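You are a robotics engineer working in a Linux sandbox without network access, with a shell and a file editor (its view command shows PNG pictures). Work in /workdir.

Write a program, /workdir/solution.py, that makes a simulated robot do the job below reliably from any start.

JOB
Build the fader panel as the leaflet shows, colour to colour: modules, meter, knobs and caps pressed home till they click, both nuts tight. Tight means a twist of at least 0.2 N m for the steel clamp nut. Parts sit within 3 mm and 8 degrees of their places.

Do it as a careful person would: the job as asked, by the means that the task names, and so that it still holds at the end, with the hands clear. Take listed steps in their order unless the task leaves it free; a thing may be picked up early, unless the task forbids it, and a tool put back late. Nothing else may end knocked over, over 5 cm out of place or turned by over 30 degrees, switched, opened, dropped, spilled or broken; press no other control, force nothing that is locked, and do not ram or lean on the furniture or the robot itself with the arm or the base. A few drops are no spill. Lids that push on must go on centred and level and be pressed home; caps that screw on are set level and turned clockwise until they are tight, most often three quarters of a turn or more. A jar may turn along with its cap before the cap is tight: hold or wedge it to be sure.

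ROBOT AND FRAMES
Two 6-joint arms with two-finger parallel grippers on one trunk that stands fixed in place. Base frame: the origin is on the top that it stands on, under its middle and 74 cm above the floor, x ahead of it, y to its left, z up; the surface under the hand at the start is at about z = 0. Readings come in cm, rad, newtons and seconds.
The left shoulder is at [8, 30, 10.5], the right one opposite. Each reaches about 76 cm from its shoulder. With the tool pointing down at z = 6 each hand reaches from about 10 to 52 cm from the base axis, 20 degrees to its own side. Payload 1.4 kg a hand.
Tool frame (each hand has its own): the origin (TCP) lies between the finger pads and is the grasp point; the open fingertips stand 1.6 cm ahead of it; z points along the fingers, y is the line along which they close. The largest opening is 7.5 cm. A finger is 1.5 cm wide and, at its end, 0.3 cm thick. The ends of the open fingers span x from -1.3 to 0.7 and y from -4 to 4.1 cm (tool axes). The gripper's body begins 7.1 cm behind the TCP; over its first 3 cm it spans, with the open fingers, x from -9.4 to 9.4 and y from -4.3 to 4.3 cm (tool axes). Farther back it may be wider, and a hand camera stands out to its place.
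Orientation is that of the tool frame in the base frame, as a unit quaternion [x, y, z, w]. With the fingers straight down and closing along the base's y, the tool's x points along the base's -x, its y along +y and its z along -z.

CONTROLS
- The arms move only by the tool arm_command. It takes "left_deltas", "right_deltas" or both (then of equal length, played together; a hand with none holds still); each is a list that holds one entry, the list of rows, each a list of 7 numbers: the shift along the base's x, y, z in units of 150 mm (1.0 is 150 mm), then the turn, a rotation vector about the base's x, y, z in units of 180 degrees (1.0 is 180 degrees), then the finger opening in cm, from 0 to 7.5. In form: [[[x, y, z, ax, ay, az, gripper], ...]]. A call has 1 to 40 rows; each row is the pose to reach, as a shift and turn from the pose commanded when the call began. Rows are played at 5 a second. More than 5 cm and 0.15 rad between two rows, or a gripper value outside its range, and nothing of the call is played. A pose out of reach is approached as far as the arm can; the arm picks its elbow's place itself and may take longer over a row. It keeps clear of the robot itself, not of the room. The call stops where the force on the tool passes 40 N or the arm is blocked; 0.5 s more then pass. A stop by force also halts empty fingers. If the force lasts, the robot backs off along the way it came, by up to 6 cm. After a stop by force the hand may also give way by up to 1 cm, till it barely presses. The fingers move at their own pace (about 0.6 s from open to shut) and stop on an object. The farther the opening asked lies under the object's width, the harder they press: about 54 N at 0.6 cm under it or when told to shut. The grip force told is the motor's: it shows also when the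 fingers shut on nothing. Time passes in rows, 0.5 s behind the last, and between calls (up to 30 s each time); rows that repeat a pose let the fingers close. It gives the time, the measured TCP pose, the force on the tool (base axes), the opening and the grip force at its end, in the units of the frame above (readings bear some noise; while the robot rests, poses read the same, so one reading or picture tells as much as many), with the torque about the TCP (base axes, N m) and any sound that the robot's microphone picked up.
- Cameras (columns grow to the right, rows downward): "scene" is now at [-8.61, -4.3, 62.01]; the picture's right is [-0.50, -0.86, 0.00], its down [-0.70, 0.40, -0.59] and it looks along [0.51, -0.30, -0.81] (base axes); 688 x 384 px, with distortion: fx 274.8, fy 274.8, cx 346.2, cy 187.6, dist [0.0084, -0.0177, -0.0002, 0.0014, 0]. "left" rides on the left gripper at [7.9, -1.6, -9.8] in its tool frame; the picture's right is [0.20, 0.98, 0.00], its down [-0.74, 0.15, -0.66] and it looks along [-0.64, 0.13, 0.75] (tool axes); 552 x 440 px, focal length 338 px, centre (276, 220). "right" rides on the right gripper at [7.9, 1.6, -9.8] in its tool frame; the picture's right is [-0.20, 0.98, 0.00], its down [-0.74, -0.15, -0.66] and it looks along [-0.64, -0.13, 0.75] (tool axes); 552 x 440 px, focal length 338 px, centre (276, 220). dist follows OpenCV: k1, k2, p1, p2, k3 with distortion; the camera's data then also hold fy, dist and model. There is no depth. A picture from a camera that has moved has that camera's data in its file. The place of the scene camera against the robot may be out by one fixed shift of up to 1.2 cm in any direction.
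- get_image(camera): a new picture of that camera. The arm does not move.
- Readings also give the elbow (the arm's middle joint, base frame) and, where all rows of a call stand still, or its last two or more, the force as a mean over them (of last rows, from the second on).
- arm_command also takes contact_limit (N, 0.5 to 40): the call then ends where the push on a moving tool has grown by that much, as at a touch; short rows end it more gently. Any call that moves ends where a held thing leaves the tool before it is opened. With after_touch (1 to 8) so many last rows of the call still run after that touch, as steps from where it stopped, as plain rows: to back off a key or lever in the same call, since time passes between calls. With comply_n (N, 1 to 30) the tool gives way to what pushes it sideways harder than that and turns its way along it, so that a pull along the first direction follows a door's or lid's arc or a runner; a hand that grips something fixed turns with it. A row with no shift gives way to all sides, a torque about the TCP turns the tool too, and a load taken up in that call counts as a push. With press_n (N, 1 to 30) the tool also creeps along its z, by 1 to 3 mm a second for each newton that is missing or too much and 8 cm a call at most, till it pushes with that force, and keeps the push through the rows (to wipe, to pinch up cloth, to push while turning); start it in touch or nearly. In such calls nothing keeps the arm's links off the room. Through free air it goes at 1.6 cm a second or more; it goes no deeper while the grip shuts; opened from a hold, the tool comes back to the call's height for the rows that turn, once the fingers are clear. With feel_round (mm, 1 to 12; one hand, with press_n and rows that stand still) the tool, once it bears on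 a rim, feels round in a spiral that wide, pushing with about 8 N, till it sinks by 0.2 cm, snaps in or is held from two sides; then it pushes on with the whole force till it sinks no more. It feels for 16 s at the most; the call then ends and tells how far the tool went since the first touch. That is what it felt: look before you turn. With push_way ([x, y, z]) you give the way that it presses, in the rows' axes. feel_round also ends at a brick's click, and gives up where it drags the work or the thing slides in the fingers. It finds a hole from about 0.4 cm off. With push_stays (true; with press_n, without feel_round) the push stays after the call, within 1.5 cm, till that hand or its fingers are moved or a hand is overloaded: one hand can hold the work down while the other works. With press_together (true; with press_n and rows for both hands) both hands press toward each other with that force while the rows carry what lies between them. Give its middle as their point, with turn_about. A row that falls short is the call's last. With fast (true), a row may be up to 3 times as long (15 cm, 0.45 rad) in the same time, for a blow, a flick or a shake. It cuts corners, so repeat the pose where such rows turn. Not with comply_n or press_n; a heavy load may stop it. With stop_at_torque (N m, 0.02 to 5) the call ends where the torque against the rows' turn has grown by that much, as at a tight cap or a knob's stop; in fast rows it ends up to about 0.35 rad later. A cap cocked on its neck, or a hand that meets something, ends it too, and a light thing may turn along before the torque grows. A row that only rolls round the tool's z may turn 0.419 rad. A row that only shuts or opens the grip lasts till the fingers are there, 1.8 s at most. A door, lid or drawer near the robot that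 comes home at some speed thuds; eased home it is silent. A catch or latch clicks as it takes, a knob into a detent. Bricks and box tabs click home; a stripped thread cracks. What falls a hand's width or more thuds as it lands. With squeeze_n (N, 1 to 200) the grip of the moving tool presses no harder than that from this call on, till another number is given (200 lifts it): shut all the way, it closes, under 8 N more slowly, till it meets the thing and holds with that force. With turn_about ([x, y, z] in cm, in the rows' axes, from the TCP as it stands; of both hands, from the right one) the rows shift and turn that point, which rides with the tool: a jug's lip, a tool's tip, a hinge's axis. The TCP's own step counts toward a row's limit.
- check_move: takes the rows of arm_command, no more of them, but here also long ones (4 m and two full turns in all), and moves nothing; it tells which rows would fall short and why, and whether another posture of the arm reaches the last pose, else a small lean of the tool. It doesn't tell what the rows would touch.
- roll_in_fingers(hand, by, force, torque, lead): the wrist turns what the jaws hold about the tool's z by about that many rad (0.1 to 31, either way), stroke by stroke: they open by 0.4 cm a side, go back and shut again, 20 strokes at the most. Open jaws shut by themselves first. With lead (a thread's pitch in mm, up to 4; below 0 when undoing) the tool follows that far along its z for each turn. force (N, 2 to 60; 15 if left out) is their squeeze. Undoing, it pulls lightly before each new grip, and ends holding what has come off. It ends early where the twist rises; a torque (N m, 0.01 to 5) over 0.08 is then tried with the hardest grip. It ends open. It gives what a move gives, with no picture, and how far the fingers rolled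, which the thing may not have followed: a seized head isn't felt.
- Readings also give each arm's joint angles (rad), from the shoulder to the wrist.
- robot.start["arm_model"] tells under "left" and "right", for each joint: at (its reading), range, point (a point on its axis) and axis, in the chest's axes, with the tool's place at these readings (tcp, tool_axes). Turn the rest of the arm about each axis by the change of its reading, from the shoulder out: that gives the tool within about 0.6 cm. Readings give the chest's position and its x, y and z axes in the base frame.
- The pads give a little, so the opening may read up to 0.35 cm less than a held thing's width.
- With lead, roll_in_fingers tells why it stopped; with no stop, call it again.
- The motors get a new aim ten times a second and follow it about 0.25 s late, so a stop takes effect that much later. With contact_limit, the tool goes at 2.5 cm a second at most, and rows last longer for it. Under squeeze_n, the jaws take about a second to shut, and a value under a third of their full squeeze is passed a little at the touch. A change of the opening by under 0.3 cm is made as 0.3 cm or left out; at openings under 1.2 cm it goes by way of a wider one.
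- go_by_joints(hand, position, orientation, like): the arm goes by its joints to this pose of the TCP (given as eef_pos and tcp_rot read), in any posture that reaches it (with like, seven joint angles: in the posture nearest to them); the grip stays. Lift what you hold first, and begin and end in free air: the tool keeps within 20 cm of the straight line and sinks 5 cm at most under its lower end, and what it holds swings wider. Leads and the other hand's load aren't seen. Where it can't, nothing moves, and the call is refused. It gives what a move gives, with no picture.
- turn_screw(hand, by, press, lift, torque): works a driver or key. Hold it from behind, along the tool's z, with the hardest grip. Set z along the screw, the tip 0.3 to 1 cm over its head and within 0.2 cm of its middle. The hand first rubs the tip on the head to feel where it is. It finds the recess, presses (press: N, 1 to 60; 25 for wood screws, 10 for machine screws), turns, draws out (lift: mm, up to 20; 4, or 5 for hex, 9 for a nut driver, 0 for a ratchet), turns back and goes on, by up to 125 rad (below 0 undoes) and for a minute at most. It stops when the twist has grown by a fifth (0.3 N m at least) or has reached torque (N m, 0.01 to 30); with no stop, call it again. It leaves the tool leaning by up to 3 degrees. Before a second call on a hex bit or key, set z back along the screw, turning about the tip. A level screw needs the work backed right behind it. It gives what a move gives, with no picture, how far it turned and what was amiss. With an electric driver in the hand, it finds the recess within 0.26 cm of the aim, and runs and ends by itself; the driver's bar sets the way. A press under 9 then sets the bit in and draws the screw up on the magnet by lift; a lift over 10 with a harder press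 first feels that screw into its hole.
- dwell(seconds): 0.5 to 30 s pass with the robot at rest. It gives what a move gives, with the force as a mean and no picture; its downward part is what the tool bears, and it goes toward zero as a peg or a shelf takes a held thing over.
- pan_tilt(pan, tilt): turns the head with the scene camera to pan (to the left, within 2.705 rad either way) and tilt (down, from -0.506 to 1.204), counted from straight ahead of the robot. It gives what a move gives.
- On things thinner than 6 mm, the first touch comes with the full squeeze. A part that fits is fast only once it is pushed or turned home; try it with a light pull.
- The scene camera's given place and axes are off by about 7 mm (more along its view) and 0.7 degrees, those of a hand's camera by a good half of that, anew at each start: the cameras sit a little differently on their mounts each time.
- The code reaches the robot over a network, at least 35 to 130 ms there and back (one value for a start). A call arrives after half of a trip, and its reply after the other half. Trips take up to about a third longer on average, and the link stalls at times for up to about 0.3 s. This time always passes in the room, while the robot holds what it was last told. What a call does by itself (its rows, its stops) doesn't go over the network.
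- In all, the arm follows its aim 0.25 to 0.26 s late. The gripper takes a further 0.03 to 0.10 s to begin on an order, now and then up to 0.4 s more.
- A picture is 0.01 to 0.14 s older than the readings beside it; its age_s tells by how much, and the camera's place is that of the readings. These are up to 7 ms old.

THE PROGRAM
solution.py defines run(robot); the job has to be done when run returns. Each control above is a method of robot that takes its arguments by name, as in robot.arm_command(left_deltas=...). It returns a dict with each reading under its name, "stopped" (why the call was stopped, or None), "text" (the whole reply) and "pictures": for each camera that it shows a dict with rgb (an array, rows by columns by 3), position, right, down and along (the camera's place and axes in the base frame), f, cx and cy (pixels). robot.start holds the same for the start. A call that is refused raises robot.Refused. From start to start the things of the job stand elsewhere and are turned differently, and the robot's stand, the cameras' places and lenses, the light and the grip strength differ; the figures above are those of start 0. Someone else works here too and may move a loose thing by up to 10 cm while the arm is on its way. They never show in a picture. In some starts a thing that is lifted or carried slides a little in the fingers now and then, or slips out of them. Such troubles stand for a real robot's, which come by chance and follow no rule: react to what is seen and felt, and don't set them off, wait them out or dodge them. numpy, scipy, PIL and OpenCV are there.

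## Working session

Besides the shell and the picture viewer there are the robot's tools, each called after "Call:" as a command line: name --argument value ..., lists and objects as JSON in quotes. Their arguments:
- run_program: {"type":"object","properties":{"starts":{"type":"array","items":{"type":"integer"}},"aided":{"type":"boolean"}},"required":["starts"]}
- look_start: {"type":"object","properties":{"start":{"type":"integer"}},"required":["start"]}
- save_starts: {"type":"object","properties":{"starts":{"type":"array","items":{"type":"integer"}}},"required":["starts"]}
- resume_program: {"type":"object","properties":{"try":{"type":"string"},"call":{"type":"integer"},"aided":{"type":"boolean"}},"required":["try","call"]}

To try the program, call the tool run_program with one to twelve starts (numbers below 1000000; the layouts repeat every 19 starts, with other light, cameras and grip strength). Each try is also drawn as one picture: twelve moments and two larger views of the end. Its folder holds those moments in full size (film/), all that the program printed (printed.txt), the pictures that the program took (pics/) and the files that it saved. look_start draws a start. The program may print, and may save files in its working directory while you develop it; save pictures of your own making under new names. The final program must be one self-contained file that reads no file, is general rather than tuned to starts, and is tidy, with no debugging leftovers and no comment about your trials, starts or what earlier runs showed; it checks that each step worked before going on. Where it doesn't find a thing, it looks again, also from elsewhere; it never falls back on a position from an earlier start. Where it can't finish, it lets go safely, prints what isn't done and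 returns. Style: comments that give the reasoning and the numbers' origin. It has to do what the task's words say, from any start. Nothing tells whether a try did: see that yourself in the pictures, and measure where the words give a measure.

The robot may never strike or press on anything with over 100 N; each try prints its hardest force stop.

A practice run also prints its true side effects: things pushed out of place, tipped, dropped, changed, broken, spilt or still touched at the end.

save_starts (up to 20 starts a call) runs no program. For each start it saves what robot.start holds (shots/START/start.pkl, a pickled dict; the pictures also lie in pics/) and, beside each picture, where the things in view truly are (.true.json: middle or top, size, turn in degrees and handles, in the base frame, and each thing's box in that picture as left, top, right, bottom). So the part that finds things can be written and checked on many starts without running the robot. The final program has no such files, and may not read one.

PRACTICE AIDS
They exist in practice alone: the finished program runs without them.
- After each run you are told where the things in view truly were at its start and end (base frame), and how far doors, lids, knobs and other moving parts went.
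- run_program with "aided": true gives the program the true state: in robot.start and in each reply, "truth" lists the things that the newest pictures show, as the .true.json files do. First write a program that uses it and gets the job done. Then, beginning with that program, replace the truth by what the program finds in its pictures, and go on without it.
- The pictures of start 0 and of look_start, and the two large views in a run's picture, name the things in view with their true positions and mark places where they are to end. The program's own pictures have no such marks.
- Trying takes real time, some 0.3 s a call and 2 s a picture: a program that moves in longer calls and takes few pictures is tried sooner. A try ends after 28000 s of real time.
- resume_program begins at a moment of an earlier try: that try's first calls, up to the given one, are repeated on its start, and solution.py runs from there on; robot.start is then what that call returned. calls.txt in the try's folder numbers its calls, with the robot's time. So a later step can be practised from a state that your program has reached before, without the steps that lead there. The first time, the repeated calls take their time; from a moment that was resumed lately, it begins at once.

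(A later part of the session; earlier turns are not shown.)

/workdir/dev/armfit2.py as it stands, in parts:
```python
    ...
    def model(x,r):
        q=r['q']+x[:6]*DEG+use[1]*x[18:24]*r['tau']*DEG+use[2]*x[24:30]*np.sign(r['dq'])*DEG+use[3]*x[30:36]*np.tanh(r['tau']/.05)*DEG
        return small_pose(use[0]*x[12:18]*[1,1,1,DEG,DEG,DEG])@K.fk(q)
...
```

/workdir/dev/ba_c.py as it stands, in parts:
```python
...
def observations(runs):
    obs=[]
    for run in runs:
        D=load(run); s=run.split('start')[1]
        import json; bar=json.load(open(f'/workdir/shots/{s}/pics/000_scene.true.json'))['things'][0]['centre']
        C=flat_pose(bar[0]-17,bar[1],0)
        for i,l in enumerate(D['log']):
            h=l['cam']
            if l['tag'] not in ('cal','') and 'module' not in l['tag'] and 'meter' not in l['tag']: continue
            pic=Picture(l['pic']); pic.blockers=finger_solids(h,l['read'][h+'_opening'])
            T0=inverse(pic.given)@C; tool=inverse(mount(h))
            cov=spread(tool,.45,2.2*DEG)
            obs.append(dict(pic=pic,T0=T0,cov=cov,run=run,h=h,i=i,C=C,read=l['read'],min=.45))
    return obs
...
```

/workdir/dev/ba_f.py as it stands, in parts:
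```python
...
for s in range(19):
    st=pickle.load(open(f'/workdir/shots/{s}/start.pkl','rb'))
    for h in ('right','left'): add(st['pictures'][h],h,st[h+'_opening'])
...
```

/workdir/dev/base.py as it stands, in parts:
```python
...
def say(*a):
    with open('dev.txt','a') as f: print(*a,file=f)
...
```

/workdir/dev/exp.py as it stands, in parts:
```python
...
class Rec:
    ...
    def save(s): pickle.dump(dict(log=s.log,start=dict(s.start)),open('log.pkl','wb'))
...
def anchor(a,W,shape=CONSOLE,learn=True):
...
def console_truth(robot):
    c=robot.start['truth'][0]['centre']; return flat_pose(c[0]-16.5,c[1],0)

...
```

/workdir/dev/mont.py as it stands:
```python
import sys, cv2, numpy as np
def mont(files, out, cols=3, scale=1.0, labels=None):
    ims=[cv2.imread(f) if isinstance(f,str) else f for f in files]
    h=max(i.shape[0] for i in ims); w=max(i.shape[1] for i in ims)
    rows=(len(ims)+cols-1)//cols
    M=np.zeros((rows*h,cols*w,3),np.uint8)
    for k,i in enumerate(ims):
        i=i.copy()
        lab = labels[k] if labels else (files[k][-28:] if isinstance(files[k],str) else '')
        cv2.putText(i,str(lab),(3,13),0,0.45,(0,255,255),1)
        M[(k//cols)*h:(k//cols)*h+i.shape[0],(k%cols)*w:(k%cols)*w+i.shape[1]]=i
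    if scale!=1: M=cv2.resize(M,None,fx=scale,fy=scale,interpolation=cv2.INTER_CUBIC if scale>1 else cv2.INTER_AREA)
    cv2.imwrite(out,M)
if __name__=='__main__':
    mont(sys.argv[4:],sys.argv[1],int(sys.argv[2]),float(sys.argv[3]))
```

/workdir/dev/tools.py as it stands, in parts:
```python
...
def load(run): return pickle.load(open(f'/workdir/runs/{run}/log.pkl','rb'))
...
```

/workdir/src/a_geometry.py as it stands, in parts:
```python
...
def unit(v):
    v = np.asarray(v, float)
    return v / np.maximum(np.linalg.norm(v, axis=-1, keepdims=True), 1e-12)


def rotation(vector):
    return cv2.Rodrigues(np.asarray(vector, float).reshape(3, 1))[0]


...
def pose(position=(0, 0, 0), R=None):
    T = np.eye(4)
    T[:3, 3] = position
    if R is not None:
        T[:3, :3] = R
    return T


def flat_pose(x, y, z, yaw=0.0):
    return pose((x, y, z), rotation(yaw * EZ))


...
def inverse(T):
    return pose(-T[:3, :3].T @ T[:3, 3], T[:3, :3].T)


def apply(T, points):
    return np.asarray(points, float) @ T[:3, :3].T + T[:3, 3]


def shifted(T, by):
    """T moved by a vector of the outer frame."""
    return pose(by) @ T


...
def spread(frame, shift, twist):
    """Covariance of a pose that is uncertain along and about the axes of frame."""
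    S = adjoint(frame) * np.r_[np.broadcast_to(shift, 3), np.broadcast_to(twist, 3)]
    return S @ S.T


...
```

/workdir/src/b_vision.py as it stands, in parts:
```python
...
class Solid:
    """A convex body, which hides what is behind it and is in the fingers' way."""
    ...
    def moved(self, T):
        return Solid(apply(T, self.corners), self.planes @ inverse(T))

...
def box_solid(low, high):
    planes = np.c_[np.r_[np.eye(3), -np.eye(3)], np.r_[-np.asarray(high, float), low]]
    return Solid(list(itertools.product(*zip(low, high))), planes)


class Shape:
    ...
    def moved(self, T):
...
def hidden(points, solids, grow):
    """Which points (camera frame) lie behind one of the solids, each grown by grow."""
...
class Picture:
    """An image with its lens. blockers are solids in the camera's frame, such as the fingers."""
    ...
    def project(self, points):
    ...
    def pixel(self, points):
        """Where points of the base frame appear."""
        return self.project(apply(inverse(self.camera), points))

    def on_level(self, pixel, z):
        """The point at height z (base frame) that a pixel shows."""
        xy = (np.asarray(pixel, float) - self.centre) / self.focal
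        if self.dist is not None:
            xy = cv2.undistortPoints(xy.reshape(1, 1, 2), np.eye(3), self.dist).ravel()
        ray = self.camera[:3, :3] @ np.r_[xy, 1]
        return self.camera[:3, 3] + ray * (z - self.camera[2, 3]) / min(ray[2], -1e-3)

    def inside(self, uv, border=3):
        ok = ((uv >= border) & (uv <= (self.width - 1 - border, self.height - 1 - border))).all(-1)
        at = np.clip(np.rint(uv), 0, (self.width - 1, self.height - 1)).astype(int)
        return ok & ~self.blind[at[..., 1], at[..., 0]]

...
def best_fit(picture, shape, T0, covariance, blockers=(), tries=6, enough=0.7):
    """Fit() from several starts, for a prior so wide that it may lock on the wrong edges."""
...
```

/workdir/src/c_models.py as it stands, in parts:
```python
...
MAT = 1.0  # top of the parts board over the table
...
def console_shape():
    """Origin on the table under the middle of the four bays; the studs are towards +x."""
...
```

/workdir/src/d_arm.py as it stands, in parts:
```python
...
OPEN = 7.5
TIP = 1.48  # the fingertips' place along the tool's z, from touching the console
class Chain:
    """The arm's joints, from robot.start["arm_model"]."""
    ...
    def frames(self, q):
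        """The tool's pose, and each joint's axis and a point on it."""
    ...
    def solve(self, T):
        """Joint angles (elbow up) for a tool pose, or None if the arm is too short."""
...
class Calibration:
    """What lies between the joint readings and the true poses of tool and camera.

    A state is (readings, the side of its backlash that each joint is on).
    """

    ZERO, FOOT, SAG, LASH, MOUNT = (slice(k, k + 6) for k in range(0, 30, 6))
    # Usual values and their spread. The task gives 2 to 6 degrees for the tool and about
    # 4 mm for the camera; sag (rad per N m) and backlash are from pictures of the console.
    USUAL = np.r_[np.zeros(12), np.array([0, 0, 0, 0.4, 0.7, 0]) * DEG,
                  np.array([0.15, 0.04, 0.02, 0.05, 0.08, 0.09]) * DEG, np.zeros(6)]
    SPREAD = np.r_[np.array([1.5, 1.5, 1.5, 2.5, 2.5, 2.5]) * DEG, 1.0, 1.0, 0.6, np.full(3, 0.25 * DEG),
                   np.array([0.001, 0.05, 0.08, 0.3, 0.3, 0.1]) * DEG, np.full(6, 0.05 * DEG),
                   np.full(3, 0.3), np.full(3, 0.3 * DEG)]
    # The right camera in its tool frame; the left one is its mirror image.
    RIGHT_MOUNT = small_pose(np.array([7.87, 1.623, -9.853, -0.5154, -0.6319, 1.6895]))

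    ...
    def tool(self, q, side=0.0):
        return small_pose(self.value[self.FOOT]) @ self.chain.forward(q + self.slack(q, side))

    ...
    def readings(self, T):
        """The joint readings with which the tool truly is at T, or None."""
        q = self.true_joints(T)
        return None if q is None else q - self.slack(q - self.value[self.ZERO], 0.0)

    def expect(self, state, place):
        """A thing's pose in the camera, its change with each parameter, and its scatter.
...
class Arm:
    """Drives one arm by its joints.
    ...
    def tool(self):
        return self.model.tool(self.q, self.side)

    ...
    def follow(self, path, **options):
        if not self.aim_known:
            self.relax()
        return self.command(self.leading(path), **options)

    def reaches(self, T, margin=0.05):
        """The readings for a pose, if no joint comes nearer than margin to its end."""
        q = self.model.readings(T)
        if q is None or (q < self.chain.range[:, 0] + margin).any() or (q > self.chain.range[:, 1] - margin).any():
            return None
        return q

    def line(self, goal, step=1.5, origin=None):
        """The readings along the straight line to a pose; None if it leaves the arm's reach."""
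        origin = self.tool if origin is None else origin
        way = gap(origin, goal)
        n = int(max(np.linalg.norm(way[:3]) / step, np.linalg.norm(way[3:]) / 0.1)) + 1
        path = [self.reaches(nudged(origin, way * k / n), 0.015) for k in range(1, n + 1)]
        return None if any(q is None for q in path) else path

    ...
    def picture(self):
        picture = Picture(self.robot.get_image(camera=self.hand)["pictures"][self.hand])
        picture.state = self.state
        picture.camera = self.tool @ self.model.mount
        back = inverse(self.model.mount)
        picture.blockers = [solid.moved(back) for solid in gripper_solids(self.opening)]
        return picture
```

View /workdir/view/a.png

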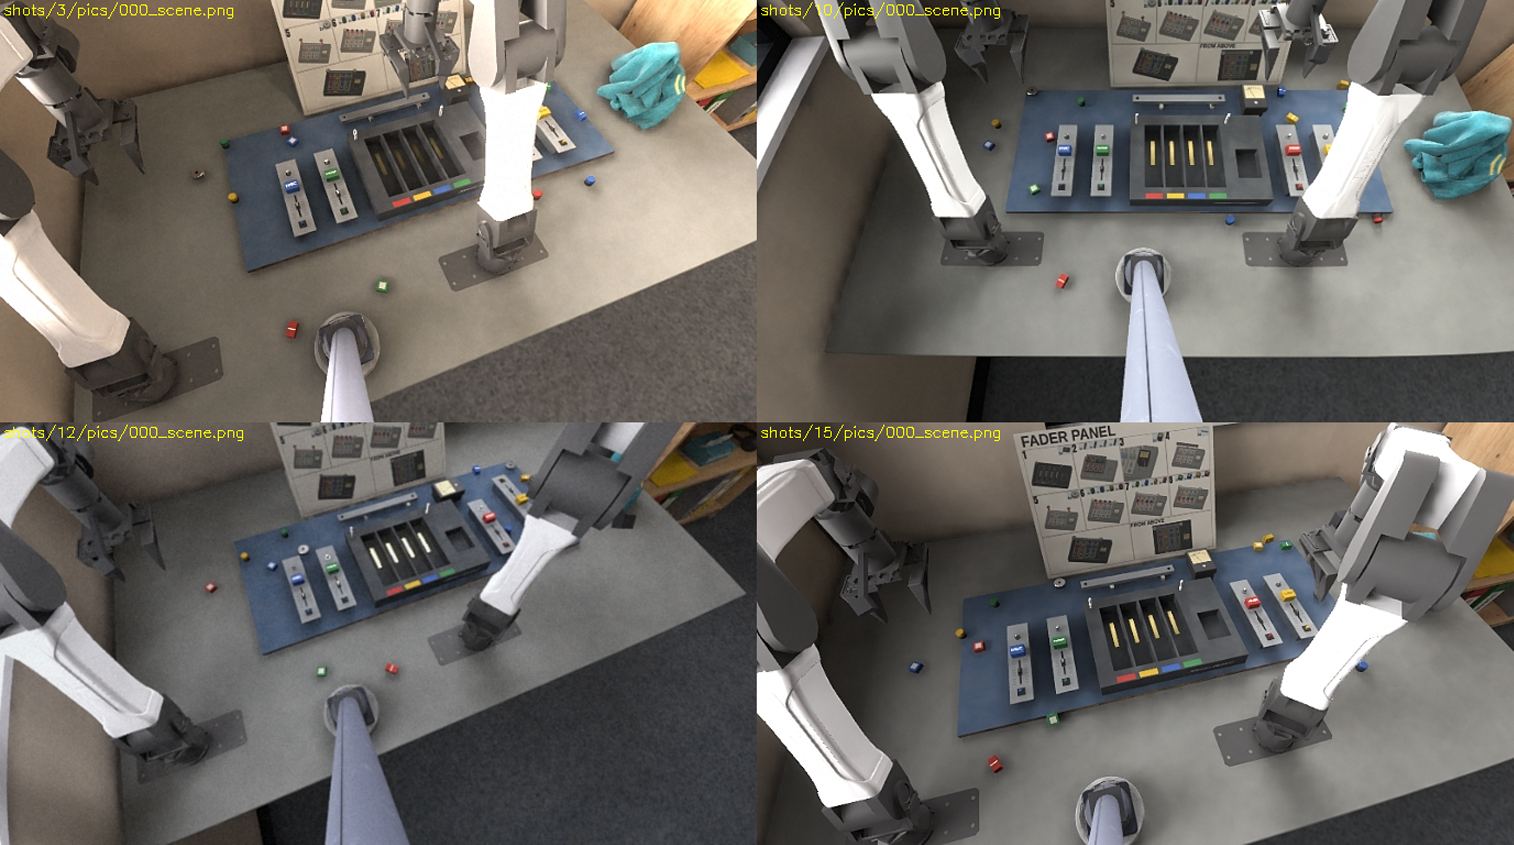

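```bash
cd /workdir/dev; cat > top.py <<'EOF'
from tools import *
from d_arm import *
from mont import mont
ims=[]
for s in (15,10,3,11):
    st=pickle.load(open(f'/workdir/shots/{s}/start.pkl','rb')); p=Picture(st['pictures']['scene'])
    import json; c=json.load(open(f'/workdir/shots/{s}/pics/000_scene.true.json'))['things'][0]['centre']; W=flat_pose(c[0]-16.5,c[1],0)
    T0=inverse(p.given)@W; f=best_fit(p,console_shape(),T0,spread(np.eye(4),.9,.7*DEG)); p.camera=W@inverse(f.T); print(s,c,f.support,gap(p.given,p.camera))
    X,Y=np.meshgrid(np.arange(85,-25,-.25),np.arange(75,-110,-.25),indexing='ij'); uv=p.pixel(np.stack([X,Y,0*X],-1))
    im=cv2.remap(p.rgb,uv.astype(np.float32),None,cv2.INTER_LINEAR)[...,::-1]; im=((im/255)**.7*255).astype(np.uint8).copy()
    for x in range(-20,90,10): cv2.line(im,(0,(85-x)*4),(740,(85-x)*4),(0,255,0) if x==0 else (90,160,90),1); cv2.putText(im,str(x),(0,(85-x)*4-2),0,.35,(0,255,255))
    for y in range(-100,80,10): cv2.line(im,((75-y)*4,0),((75-y)*4,440),(0,255,0) if y==0 else (90,160,90),1); cv2.putText(im,str(y),((75-y)*4+2,435),0,.35,(0,255,255))
    ims.append(im)
    if s==15:
        px=lambda u,v:np.array([(u-757)/1.1,(v-422)/1.1])
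        a,b=p.on_level(px(1046,578),0),p.on_level(px(1216,540),0); print(a,b)
        for z in (20,24,26,28,30): print(z,p.on_level(px(1013,429),z),p.on_level(px(1214,410),z))
mont(ims,'/workdir/view/a.png',2,1,'abcd')
EOF
python3 top.py
```

```text
15 [46.5, -13.5, 2.3] 0.9362472405652145 [-0.405 -0.214 -0.581  0.007  0.008  0.008]
[52.913  4.94  -0.   ] [ 55.403 -38.904  -0.   ]
20 [83.623  5.523 20.   ] [ 80.503 -44.359  20.   ]
24 [74.731  4.763 24.   ] [ 71.914 -40.291  24.   ]
26 [70.286  4.382 26.   ] [ 67.619 -38.257  26.   ]
28 [65.84   4.002 28.   ] [ 63.324 -36.223  28.   ]
30 [61.394  3.622 30.   ] [ 59.029 -34.189  30.   ]
10 [41.5, -8.5, 2.3] 0.9320463842193235 [ 0.153  0.694  0.122  0.003 -0.009 -0.019]
3 [46.5, -23.5, 2.3] 0.7834818239996134 [-0.487  0.402  0.591 -0.    -0.007  0.01 ]
11 [46.5, 6.5, 2.3] 0.9265203667173857 [ 0.726  0.717 -0.665  0.004 -0.001 -0.   ]
```

View /workdir/view/a.png

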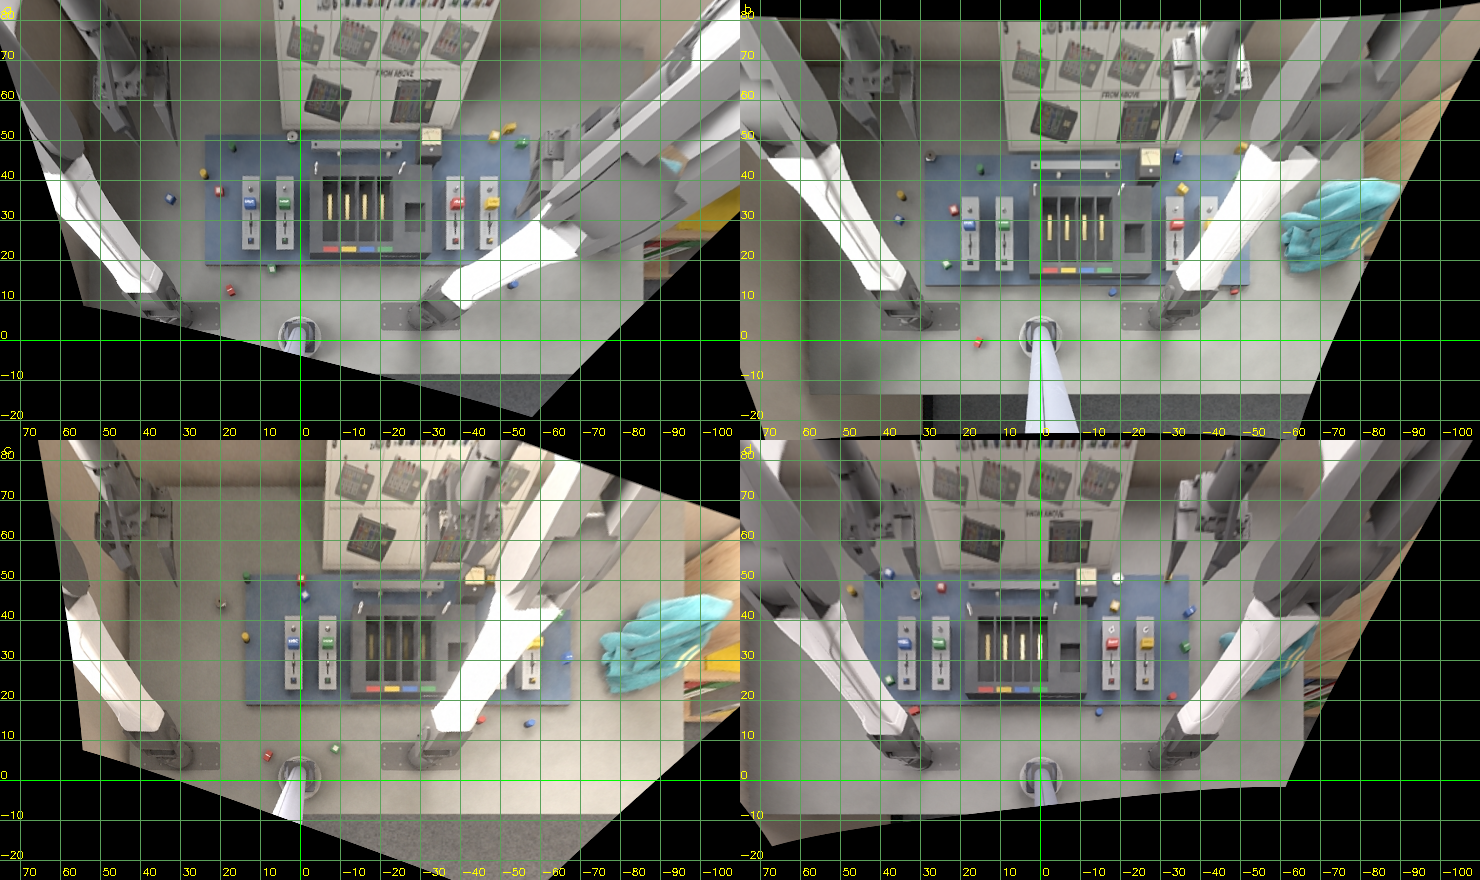

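```bash
cd /workdir
cat > src/e_space.py <<'EOF'
from d_arm import *

# ---------------------------------------------------------------------------
# What is in the hand's way, and ways round it.
# ---------------------------------------------------------------------------

BOARD = (-11.5, 20.5, -43.0, 37.0)  # the parts board: x and y bounds in the console's frame


def post_solid(x, y, radius, z0, z1):
    angle = np.arange(8) * np.pi / 4
    return Solid([(x + 1.04 * radius * np.cos(a), y + 1.04 * radius * np.sin(a), z) for a in angle for z in (z0, z1)])


def room_solids(console):
    """Board, leaflet, walls and cloth as the scene camera shows them round the console,
    each with a centimetre to spare but the board; then the robot's own mast and feet."""
    lean = 28 * np.tan(20 * DEG)
    room = [box_solid((BOARD[0], BOARD[2], -5), (BOARD[1], BOARD[3], MAT)),
            Solid([(x, y, z) for y in (-26, 20) for x, z in ((22.0, 0), (40, 0), (22.0 + lean, 28), (40, 28))]),
            box_solid((42, -100, 0), (60, 100, 90)), box_solid((-60, 65, 0), (60, 90, 90)),
            box_solid((-12, -80, 0), (14, -49, 7))]
    robot = [post_solid(0, 0, 5.2, 0, 1.5), post_solid(0, 0, 3.6, 0, 70)]
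    for y in (30, -30):
        robot += [box_solid((2.5, y - 10.2, 0), (9.8, y + 10.2, 0.5)), post_solid(6.2, y, 3.6, 0, 13)]
    return [box_solid((-100, -150, -9), (150, 150, 0))] + [s.moved(console) for s in room] + robot


def hand_points(opening):
    """Points on the hand (tool frame), and how much room to leave round each."""
    fingers = []
    for z in (TIP, 1.0, 0.5, 0.0, -0.7, -1.4, -2.5, -3.7, -5.0, -6.5):
        far = max(-7.0, -0.54 - 0.86 * (TIP - z))
        thick = np.interp(z, (-5.1, -1.4, TIP), (2.4, 0.74, 0.28))
        for share in np.linspace(0, 1, min(6, int((0.73 - far) / 0.7) + 2)):
            x, out = 0.73 + share * (far - 0.73), thick + share * (0.28 - thick)
            fingers += [(x, side * (opening / 2 + y), z) for side in (1, -1) for y in (0, out)]
    # The body's size is given for its first 3 cm; the wrist behind it is off the tool's axis.
    body = [(x, y, -7.1) for x in np.linspace(-9.4, 9.4, 9) for y in np.linspace(-4.3, 4.3, 5)]
    body += [(x, y, -11.5) for x in np.linspace(-9.4, 9.4, 5) for y in (-4.3, 0, 4.3)]
    body += [(x, y, z) for x in (-8.4, -4.4, -0.4) for y in (-4, 0, 4) for z in (-16, -21)]
    return np.array(fingers + body), np.r_[np.zeros(len(fingers)), np.full(len(body), 0.3)]


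class Obstacles:
    """Solids gathered for quick tests of many points."""

    def __init__(self, solids):
        self.solids = list(solids)
        self.low = np.array([s.corners.min(axis=0) for s in self.solids])
        self.high = np.array([s.corners.max(axis=0) for s in self.solids])

    def clearance(self, points, pad=0.0, most=3.0):
        """The least distance of the points from the solids, or most if it is more than that."""
        near = ((self.low < points.max(axis=0) + most) & (self.high > points.min(axis=0) - most)).all(axis=1)
        solids = [s for s, is_near in zip(self.solids, near) if is_near]
        if not solids:
            return most
        planes = np.concatenate([s.planes for s in solids])
        first = np.cumsum([0] + [len(s.planes) for s in solids[:-1]])
        distance = np.maximum.reduceat(planes[:, :3] @ points.T + planes[:, 3:], first)
        return min(most, float((distance - pad).min()))


def arm_solids(arm):
    """An arm as boxes, for the other one to keep away from and to know what it hides."""
    joints = arm.chain.frames(arm.q)[2]
    cube = np.array(list(itertools.product((-4, 4), repeat=3)))
    ends = [joints[1], joints[2], joints[3], apply(arm.tool, (-4.4, 0, -14))]
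    links = [Solid(np.r_[a + cube, b + cube]) for a, b in zip(ends, ends[1:])]
    return links + [Solid(apply(arm.tool, hand_points(arm.opening)[0])[::3])]


def raised(arm, q, height):
    """Readings for the same pose that much higher; where the wrist or the reach ends, as near as may be."""
    T = shifted(arm.model.tool(q), height * EZ)
    inward = unit((arm.chain.foot - T[:3, 3]) * (1, 1, 0))
    for back in range(12):
        lifted = arm.model.readings(shifted(T, back * inward))
        if lifted is not None:
            return np.clip(lifted, *(arm.chain.range + (0.05, -0.05)).T)
    return q


def plan_way(arm, goal, obstacles, load=np.zeros((0, 3))):
    """A path of readings to the goal (readings): up, across by the joints, and down.

    load holds points of a held thing in the tool's frame. None if no free way is found.
    """
    points, pad = hand_points(max(arm.opening, min(arm.grip, OPEN)))
    points, pad = np.r_[points, load], np.r_[pad, np.zeros(len(load))]

    def room(q):
        return obstacles.clearance(apply(arm.model.tool(q), points), pad)

    def free(a, b, margin):
        n = int(np.abs(b - a) @ (45, 35, 30, 22, 22, 14) / 2.5) + 1
        order = np.argsort(np.abs(np.arange(n + 1) - n / 2))
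        return all(room(a + (b - a) * k / n) >= margin for k in order)

    def steps(q, height):
        return [raised(arm, q, h) for h in np.arange(1.5, height + 0.1, 1.5)]

    start, random = arm.here, np.random.default_rng(0)
    heights = sorted(itertools.product((0, 3, 6, 9, 12), repeat=2), key=sum)
    for margin in (2.0, 1.0, 0.3):
        for up, down in heights:
            rise, fall = [start] + steps(start, up), ([goal] + steps(goal, down))[::-1]
            if min(room(rise[-1]), room(fall[0])) < margin:
                continue
            # A corner is given twice, so that the lagging arm doesn't cut it.
            ends = rise[2::2] + rise[-1:] * bool(up), fall[:1] * bool(down) + fall
            if free(rise[-1], fall[0], margin):
                return ends[0] + ends[1]
            for _ in range(30 if up == down >= 6 else 0):
                via = (rise[-1] + fall[0]) / 2 + random.normal(size=6) * (0.3, 0.3, 0.3, 0.2, 0.2, 0.6)
                via = np.clip(via, *(arm.chain.range + (0.05, -0.05)).T)
                if free(rise[-1], via, margin) and free(via, fall[0], margin):
                    return ends[0] + [via] + ends[1]
    return None


DOWN = np.diag([-1.0, 1.0, -1.0])  # the tool's axes with the fingers down and the camera looking along +x


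def tool_pose(position, yaw=0.0, tilt=0.0):
    """Fingers down, the camera looking towards yaw; a tilt swings the fingertips that way."""
    return pose(position, rotation(yaw * EZ) @ rotation(-tilt * EY) @ DOWN)


def heading_of(arm, point):
    return np.arctan2(point[1] - arm.chain.foot[1], point[0] - arm.chain.foot[0])
EOF
python3 - <<'EOF'
import sys; sys.path[:0]=['src','dev']
from e_space import *
import pickle
st=pickle.load(open('shots/0/start.pkl','rb'))
K=Chain(st,'right'); np.set_printoptions(precision=3,suppress=True); print(K.range.T, K.foot, K.shoulder, K.links, K.wrist_in_tool,K.sign)
for r in (10,12,15,20,30,40,45,50):
    print(r,[ (z,[None if (q:=K.solve(tool_pose((K.foot[0]+r,K.foot[1],z),yaw))) is None else round(float(q[3]),2) for yaw in (0,1.57)]) for z in (2,8,14,20)])
EOF
```

```text
[[-2.583 -1.536  0.035 -1.536  0.035 -2.059]
 [ 3.019  2.059  3.054  1.536  3.107  2.059]] [  6.01 -30.02   6.41] (2.002623217786434+10.5j) [-0.   +26.4j   24.496 +6.004j  7.399 -0.001j] [ -4.405   0.003 -16.631] [ 1.  1.  1.  1. -1.  1.]
10 [(2, [1.0, 1.1]), (8, [1.27, 1.36]), (14, [1.5, 1.58]), (20, [1.72, 1.78])]
12 [(2, [0.95, 1.04]), (8, [1.23, 1.31]), (14, [1.46, 1.53]), (20, [1.69, 1.75])]
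15 [(2, [0.91, 0.97]), (8, [1.18, 1.24]), (14, [1.42, 1.48]), (20, [1.65, 1.7])]
20 [(2, [0.88, 0.9]), (8, [1.14, 1.17]), (14, [1.38, 1.41]), (20, [1.62, 1.64])]
30 [(2, [0.95, 0.91]), (8, [1.18, 1.15]), (14, [1.42, 1.38]), (20, [1.68, 1.63])]
40 [(2, [1.16, 1.05]), (8, [1.39, 1.27]), (14, [1.7, 1.52]), (20, [None, 1.87])]
45 [(2, [1.38, 1.19]), (8, [None, 1.42]), (14, [None, 1.77]), (20, [None, None])]
50 [(2, [None, 1.44]), (8, [None, None]), (14, [None, None]), (20, [None, None])]
```

```bash
cd /workdir; cat > dev/survey_exp.py <<'EOF'
from exp import *
from e_space import *
def body(R):
    W=console_truth(R); arms={h:Arm(R,h) for h in ('right','left')}; other={'right':arms['left'],'left':arms['right']}
    fixed=room_solids(W)+[box_solid((-10.2,-17.2,0),(10.2,11.2,7)).moved(W),box_solid((-11,-43,0),(20,37,5.3)).moved(W)]
    rnd=np.random.default_rng(0); meta=[]; R.meta=meta
    def obst(a): return Obstacles(fixed+arm_solids(other[a.hand]))
    def go(a,q,O=None):
        p=plan_way(a,q,O or obst(a))
        if p is None: say('no way'); return False
        r=a.follow(p); return not r['stopped']
    def roomy(a,q,O): pts,pad=hand_points(7.5); return O.clearance(apply(a.model.tool(q),pts),pad)
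    def park(a):
        s=1 if a.hand=='left' else -1; O=obst(a)
        for hd in (50,35,20,5):
            q=np.array([s*hd*DEG,-.3,2.0,1.45,np.pi/2,0])
            if roomy(a,q,O)>=3: break
        go(a,q); say('parked',a.hand,hd,a.tool[:3,3])
    def shot(a,tag):
        R.tag=tag; p=a.picture(); R.log[-1].update(camera=p.camera,state=p.state,mount=a.model.mount); return p
    X,Y=np.meshgrid(np.arange(-33,24,3.),np.arange(-48,50,3.)); cells=np.c_[X.ravel(),Y.ravel(),0*X.ravel()]
    cells[:,2]=1+((cells[:,0]>BOARD[0])&(cells[:,0]<BOARD[1])&(cells[:,1]>BOARD[2])&(cells[:,1]<BOARD[3])); cells=apply(W,cells)
    hide=room_solids(W)[2:]+[box_solid((-10.2,-17.2,0),(10.2,11.2,4.4)).moved(W)]
    weight=np.all([s.clearance(cells)>.5 for s in hide],axis=0)*1.
    for h in ('left','right'): park(arms[h])
    for h in ('left','right'):
        a=arms[h]; O=obst(a); R.tag='fingers'; fingers(a); c=apply(W,(0,-2,4.4)); az=heading_of(a,c); cand=[]
        while len(cand)<60:
            T=tool_pose((0,0,0),az+rnd.uniform(-1.7,1.7),rnd.uniform(0,.45)); d=rnd.uniform(19,30+len(cand)*0+15*rnd.random()**3); T[:3,3]=c-(T@a.model.mount)[:3,2]*(d-12.7)+np.r_[rnd.normal(size=2)*3,0]
            q=a.reaches(T,.07)
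            if q is not None and roomy(a,q,O)>2.5: cand.append((q,d))
        for k,g in enumerate((7.5,5,3,1.8,7.5)):
            def gain(c):
                T,J,sc=a.model.expect((c[0],np.sign(c[0]-a.q)),W); return np.linalg.slogdet(np.eye(6)+np.linalg.solve(sc*(c[1]/20)**2,J@a.model.covariance@J.T))[1]-(abs(c[0][5])*3+abs(c[1]-27) if k==0 else 0)
            q,d=max(cand,key=gain); a.grip=g; go(a,q); R.tag='cal'; anchor(a,W); R.log[-1].update(state=a.state)
            if 0<k<4: R.tag='fingers'; fingers(a)
        say('mount',gap(a.model.design,a.model.mount)[:3],'zero',a.model.value[:6]/DEG,'foot',a.model.value[6:9],'lash',a.model.value[18:24]/DEG)
        blank=shot(a,'blank'); views=[]
        while len(views)<500:
            q=rnd.uniform([-1.8,-.5,1.0,.9,.8,-1.95],[1.8,.8,2.4,1.48,2.35,1.95]); T=a.model.tool(q)
            if not 10<T[2,3]<30 or roomy(a,q,O)<3: continue
            cam=T@a.model.mount; P=apply(inverse(cam),cells); d=np.linalg.norm(P,axis=1)
            ok=(P[:,2]>5)&blank.inside(blank.project(P),18)&(d<43)&((cam[2,3]-cells[:,2])/d>.6)
            i=np.flatnonzero(ok); ok[i]=~(hidden(P[i],blank.blockers,.5)|hidden(P[i],[s.moved(inverse(cam)) for s in hide],.5))
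            views.append((q,ok))
        for k in range(9):
            mine=np.where((cells[:,1]>0)==(h=='left'),1,.3 if h=='left' else 1)
            sc=[(weight*mine)@ok-2*np.abs(q-a.q).max() for q,ok in views]; q,ok=views[int(np.argmax(sc))]
            if (weight==1)@(mine*ok)<4: break
            say('view',k,q,round(max(sc)),int((weight==1).sum()))
            if go(a,q): shot(a,'survey'); weight[ok]*=.12
        # close-ups
        done=set()
        for t in sorted(R.things.values(),key=lambda t:t['name']):
            kind=t['name'].split()[-1]; p=np.array(t['centre']); r=np.hypot(*(p-a.chain.foot)[:2])
            if kind not in('knob','cap','keycap','nut') or (kind,t['tilt']>5) in done or not 22<r<43 or len(done)>=2 or abs(p[1])<12 or (kind,t['tilt']>5) in R.done: continue
            done.add((kind,t['tilt']>5)); R.done.add((kind,t['tilt']>5)); az=heading_of(a,p); O2=Obstacles(O.solids[:len(room_solids(W))+1]+[box_solid(np.array(u['centre'])-max(u['size'])/2*np.array([1,1,0])-[0,0,3],np.array(u['centre'])+max(u['size'])/2*np.array([1,1,0])+[0,0,u['size'][2]/2]) if 'module' not in u['name'] else box_solid((-2,-8.6,-2),(2,8.6,2.1)).moved(flat_pose(*u['centre'],u['yaw']*DEG)) for u in R.things.values() if not any(w in u['name'] for w in('frame','board','bar'))]+O.solids[-4:])
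            for yaw,tilt in ((-1.7,0),(-.9,.35),(0,0),(.8,.35),(1.7,0)):
                for d in (17,19,22):
                    T=tool_pose((0,0,0),az+yaw,tilt); T[:3,3]=p-(T@a.model.mount)[:3,2]*(d-12.7); q=a.reaches(T,.07)
                    if q is not None and roomy(a,q,O2)>1.2:
                        if go(a,q,O2): shot(a,'close '+t['name']); R.log[-1]['thing']=t
                        break
        p=a.line(shifted(a.tool,(0,0,3)))
        if p: a.follow(p)
        park(a)
    R.things_list=list(R.things.values())
    pickle.dump(dict(things=R.things_list,W=W,models={h:(a.model.value,a.leads) for h,a in arms.items()}),open('things.pkl','wb'))
class Rec2(Rec):
    def __init__(s,robot): super().__init__(robot); s.things={}; s.done=set()
    def __getattr__(s,name):
        f=super().__getattr__(name)
        def g(**kw):
            r=f(**kw)
            for t in r.get('truth') or []: s.things[t['name']+(str([round(v/3) for v in t['centre'][:2]]) if 'nut' in t['name'] else '')]=t
            return r
        return g
def run(robot):
    R=Rec2(robot)
    try: body(R)
    finally: R.save()
EOF
cat > solution.py <<'EOF'
import os; os.environ['OPENBLAS_NUM_THREADS']='1'
import sys; sys.path[:0]=['/workdir/dev','/workdir/src']
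from survey_exp import run
EOF
```

```text
(no output)
```

Call:
run_program --starts '[3,11]' --aided true

```text
start 3: the program crashed; ended at 4 s after 4 calls; force stops 0; side effects: none; picture: runs/012_start3/film.png
truly, at the start (base frame, cm): module clamp bar middle [46.5, -23.5, 2.3], turned -90.0 degrees; red channel module middle [29.5, -46.5, 3.1], turned -90.0 degrees; red gain knob middle [14.7, -44.4, 0.9], turned -25.0 degrees; red fader cap middle [5.9, 8.0, 0.7], turned 61.0 degrees; red square keycap middle [48.5, -0.2, 1.6], turned -8.0 degrees; yellow channel module middle [29.5, -54.5, 3.1], turned -90.0 degrees; yellow gain knob middle [34.2, 13.2, 1.9], turned -13.0 degrees; yellow fader cap middle [48.2, -46.2, 1.7], turned -7.0 degrees; blue channel module middle [29.5, 1.5, 3.1], turned -90.0 degrees; blue gain knob middle [13.9, -56.5, 0.9], turned 151.0 degrees; blue fader cap middle [29.5, -64.8, 1.7], turned -81.0 degrees; blue square keycap middle [44.5, -1.1, 1.6], turned 35.0 degrees; green channel module middle [29.5, -6.5, 3.1], turned -90.0 degrees; green gain knob middle [48.8, 13.0, 1.9], turned 8.0 degrees; green fader cap middle [39.8, -62.6, 1.7], turned -126.0 degrees; green square keycap middle [7.8, -8.6, 0.6], turned 148.0 degrees
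truly, at the end (base frame, cm): module clamp bar middle [46.5, -23.5, 2.3], turned -90.0 degrees; red channel module middle [29.5, -46.5, 3.1], turned -90.0 degrees; red gain knob middle [14.7, -44.4, 0.9], turned -25.0 degrees; red fader cap middle [5.9, 8.0, 0.7], turned 61.0 degrees; red square keycap middle [48.5, -0.2, 1.6], turned -8.0 degrees; yellow channel module middle [29.5, -54.5, 3.1], turned -90.0 degrees; yellow gain knob middle [34.2, 13.2, 1.9], turned -13.0 degrees; yellow fader cap middle [48.2, -46.2, 1.7], turned -7.0 degrees; blue channel module middle [29.5, 1.5, 3.1], turned -90.0 degrees; blue gain knob middle [13.9, -56.5, 0.9], turned 151.0 degrees; blue fader cap middle [29.5, -64.8, 1.7], turned -81.0 degrees; blue square keycap middle [44.5, -1.1, 1.6], turned 35.0 degrees; green channel module middle [29.5, -6.5, 3.1], turned -90.0 degrees; green gain knob middle [48.8, 13.0, 1.9], turned 8.0 degrees; green fader cap middle [39.8, -62.6, 1.7], turned -126.0 degrees; green square keycap middle [7.8, -8.6, 0.6], turned 148.0 degrees
Traceback (most recent call last):
  File "/workdir/dev/survey_exp.py", line 80, in run
    try: body(R)
         ~~~~^^^
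  File "/workdir/dev/survey_exp.py", line 25, in body
    for h in ('left','right'): park(arms[h])
                               ~~~~^^^^^^^^^
  File "/workdir/dev/survey_exp.py", line 18, in park
    go(a,q); say('parked',a.hand,hd,a.tool[:3,3])
    ~~^^^^^
  File "/workdir/dev/survey_exp.py", line 11, in go
    r=a.follow(p); return not r['stopped']
  File "/workdir/src/d_arm.py", line 274, in follow
    return self.command(self.leading(path), **options)
           ~~~~~~~~~~~~^^^^^^^^^^^^^^^^^^^^^^^^^^^^^^^
  File "/workdir/dev/exp.py", line 74, in _logged
    q0=self.q.copy(); a0=self.aim.copy(); k=self.aim_known; r=_cmd(self,aims,free,**o); STEPS.append(dict(hand=self.hand,q0=q0,a0=a0,aims=np.array(aims),q=self.q.copy(),free=free,known=k and self.aim_known,leads=self.leads.copy(),F=self.force,o=o)); return r
                                                              ~~~~^^^^^^^^^^^^^^^^^^^^
  File "/workdir/src/d_arm.py", line 242, in command
    reply = self.robot.arm_command(**{self.hand + "_deltas": [rows]}, **options)
  File "/workdir/dev/survey_exp.py", line 74, in g
    r=f(**kw)
  File "/workdir/dev/exp.py", line 15, in g
    r=f(**kw); s.n+=1
Refused: row 1 steps farther than a row can; nothing moved

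start 11: the program crashed; ended at 4 s after 4 calls; force stops 0; side effects: none; picture: runs/012_start11/film.png
truly, at the start (base frame, cm): module clamp bar middle [46.5, 6.5, 2.3], turned -90.0 degrees; red channel module middle [29.5, -16.5, 3.1], turned -90.0 degrees; red gain knob middle [20.0, -31.7, 1.9], turned 125.0 degrees; red fader cap middle [17.1, 31.0, 0.7], turned 114.0 degrees; red square keycap middle [46.7, 24.1, 1.6], turned 83.0 degrees; yellow channel module middle [29.5, -24.5, 3.1], turned -90.0 degrees; yellow gain knob middle [46.4, 46.3, 0.9], turned 169.0 degrees; yellow fader cap middle [49.5, -31.0, 1.7], turned 80.0 degrees; yellow square keycap middle [42.1, -18.0, 1.6], turned -21.0 degrees; blue channel module middle [29.5, 31.5, 3.1], turned -90.0 degrees; blue gain knob middle [16.7, -14.4, 0.9], turned -31.0 degrees; blue fader cap middle [40.8, -36.2, 1.7], turned -146.0 degrees; blue square keycap middle [50.1, 36.8, 1.6], turned 156.0 degrees; green channel module middle [29.5, 23.5, 3.1], turned -90.0 degrees; green gain knob middle [51.4, 30.5, 0.8], turned -99.0 degrees; green fader cap middle [32.3, -35.1, 1.7], turned 118.0 degrees
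truly, at the end (base frame, cm): module clamp bar middle [46.5, 6.5, 2.3], turned -90.0 degrees; red channel module middle [29.5, -16.5, 3.1], turned -90.0 degrees; red gain knob middle [20.0, -31.7, 1.9], turned 125.0 degrees; red fader cap middle [17.1, 31.0, 0.7], turned 114.0 degrees; red square keycap middle [46.7, 24.1, 1.6], turned 83.0 degrees; yellow channel module middle [29.5, -24.5, 3.1], turned -90.0 degrees; yellow gain knob middle [46.4, 46.3, 0.9], turned 169.0 degrees; yellow fader cap middle [49.5, -31.0, 1.7], turned 80.0 degrees; yellow square keycap middle [42.1, -18.0, 1.6], turned -21.0 degrees; blue channel module middle [29.5, 31.5, 3.1], turned -90.0 degrees; blue gain knob middle [16.7, -14.4, 0.9], turned -31.0 degrees; blue fader cap middle [40.8, -36.2, 1.7], turned -146.0 degrees; blue square keycap middle [50.1, 36.8, 1.6], turned 156.0 degrees; green channel module middle [29.5, 23.5, 3.1], turned -90.0 degrees; green gain knob middle [51.4, 30.5, 0.8], turned -99.0 degrees; green fader cap middle [32.3, -35.1, 1.7], turned 118.0 degrees
Traceback (most recent call last):
  File "/workdir/dev/survey_exp.py", line 80, in run
    try: body(R)
         ~~~~^^^
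  File "/workdir/dev/survey_exp.py", line 25, in body
    for h in ('left','right'): park(arms[h])
                               ~~~~^^^^^^^^^
  File "/workdir/dev/survey_exp.py", line 18, in park
    go(a,q); say('parked',a.hand,hd,a.tool[:3,3])
    ~~^^^^^
  File "/workdir/dev/survey_exp.py", line 11, in go
    r=a.follow(p); return not r['stopped']
  File "/workdir/src/d_arm.py", line 274, in follow
    return self.command(self.leading(path), **options)
           ~~~~~~~~~~~~^^^^^^^^^^^^^^^^^^^^^^^^^^^^^^^
  File "/workdir/dev/exp.py", line 74, in _logged
    q0=self.q.copy(); a0=self.aim.copy(); k=self.aim_known; r=_cmd(self,aims,free,**o); STEPS.append(dict(hand=self.hand,q0=q0,a0=a0,aims=np.array(aims),q=self.q.copy(),free=free,known=k and self.aim_known,leads=self.leads.copy(),F=self.force,o=o)); return r
                                                              ~~~~^^^^^^^^^^^^^^^^^^^^
  File "/workdir/src/d_arm.py", line 242, in command
    reply = self.robot.arm_command(**{self.hand + "_deltas": [rows]}, **options)
  File "/workdir/dev/survey_exp.py", line 74, in g
    r=f(**kw)
  File "/workdir/dev/exp.py", line 15, in g
    r=f(**kw); s.n+=1
Refused: row 1 steps farther than a row can; nothing moved
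```

```bash
cd /workdir; ls runs | tail -2; for d in runs/012_start3 runs/012_start11; do grep -vE "^(fingers)" $d/dev.txt | cut -c1-170; tail -5 $d/printed.txt; done
```

```text
012_start11
012_start3
parked left 50 [15.3  18.92 14.76]
           ~~~~~~~~~~~~^^
Refused: row 1 steps farther than a row can; nothing moved
parked left 50 [15.45 18.79 14.69]
           ~~~~~~~~~~~~^^
Refused: row 1 steps farther than a row can; nothing moved
```

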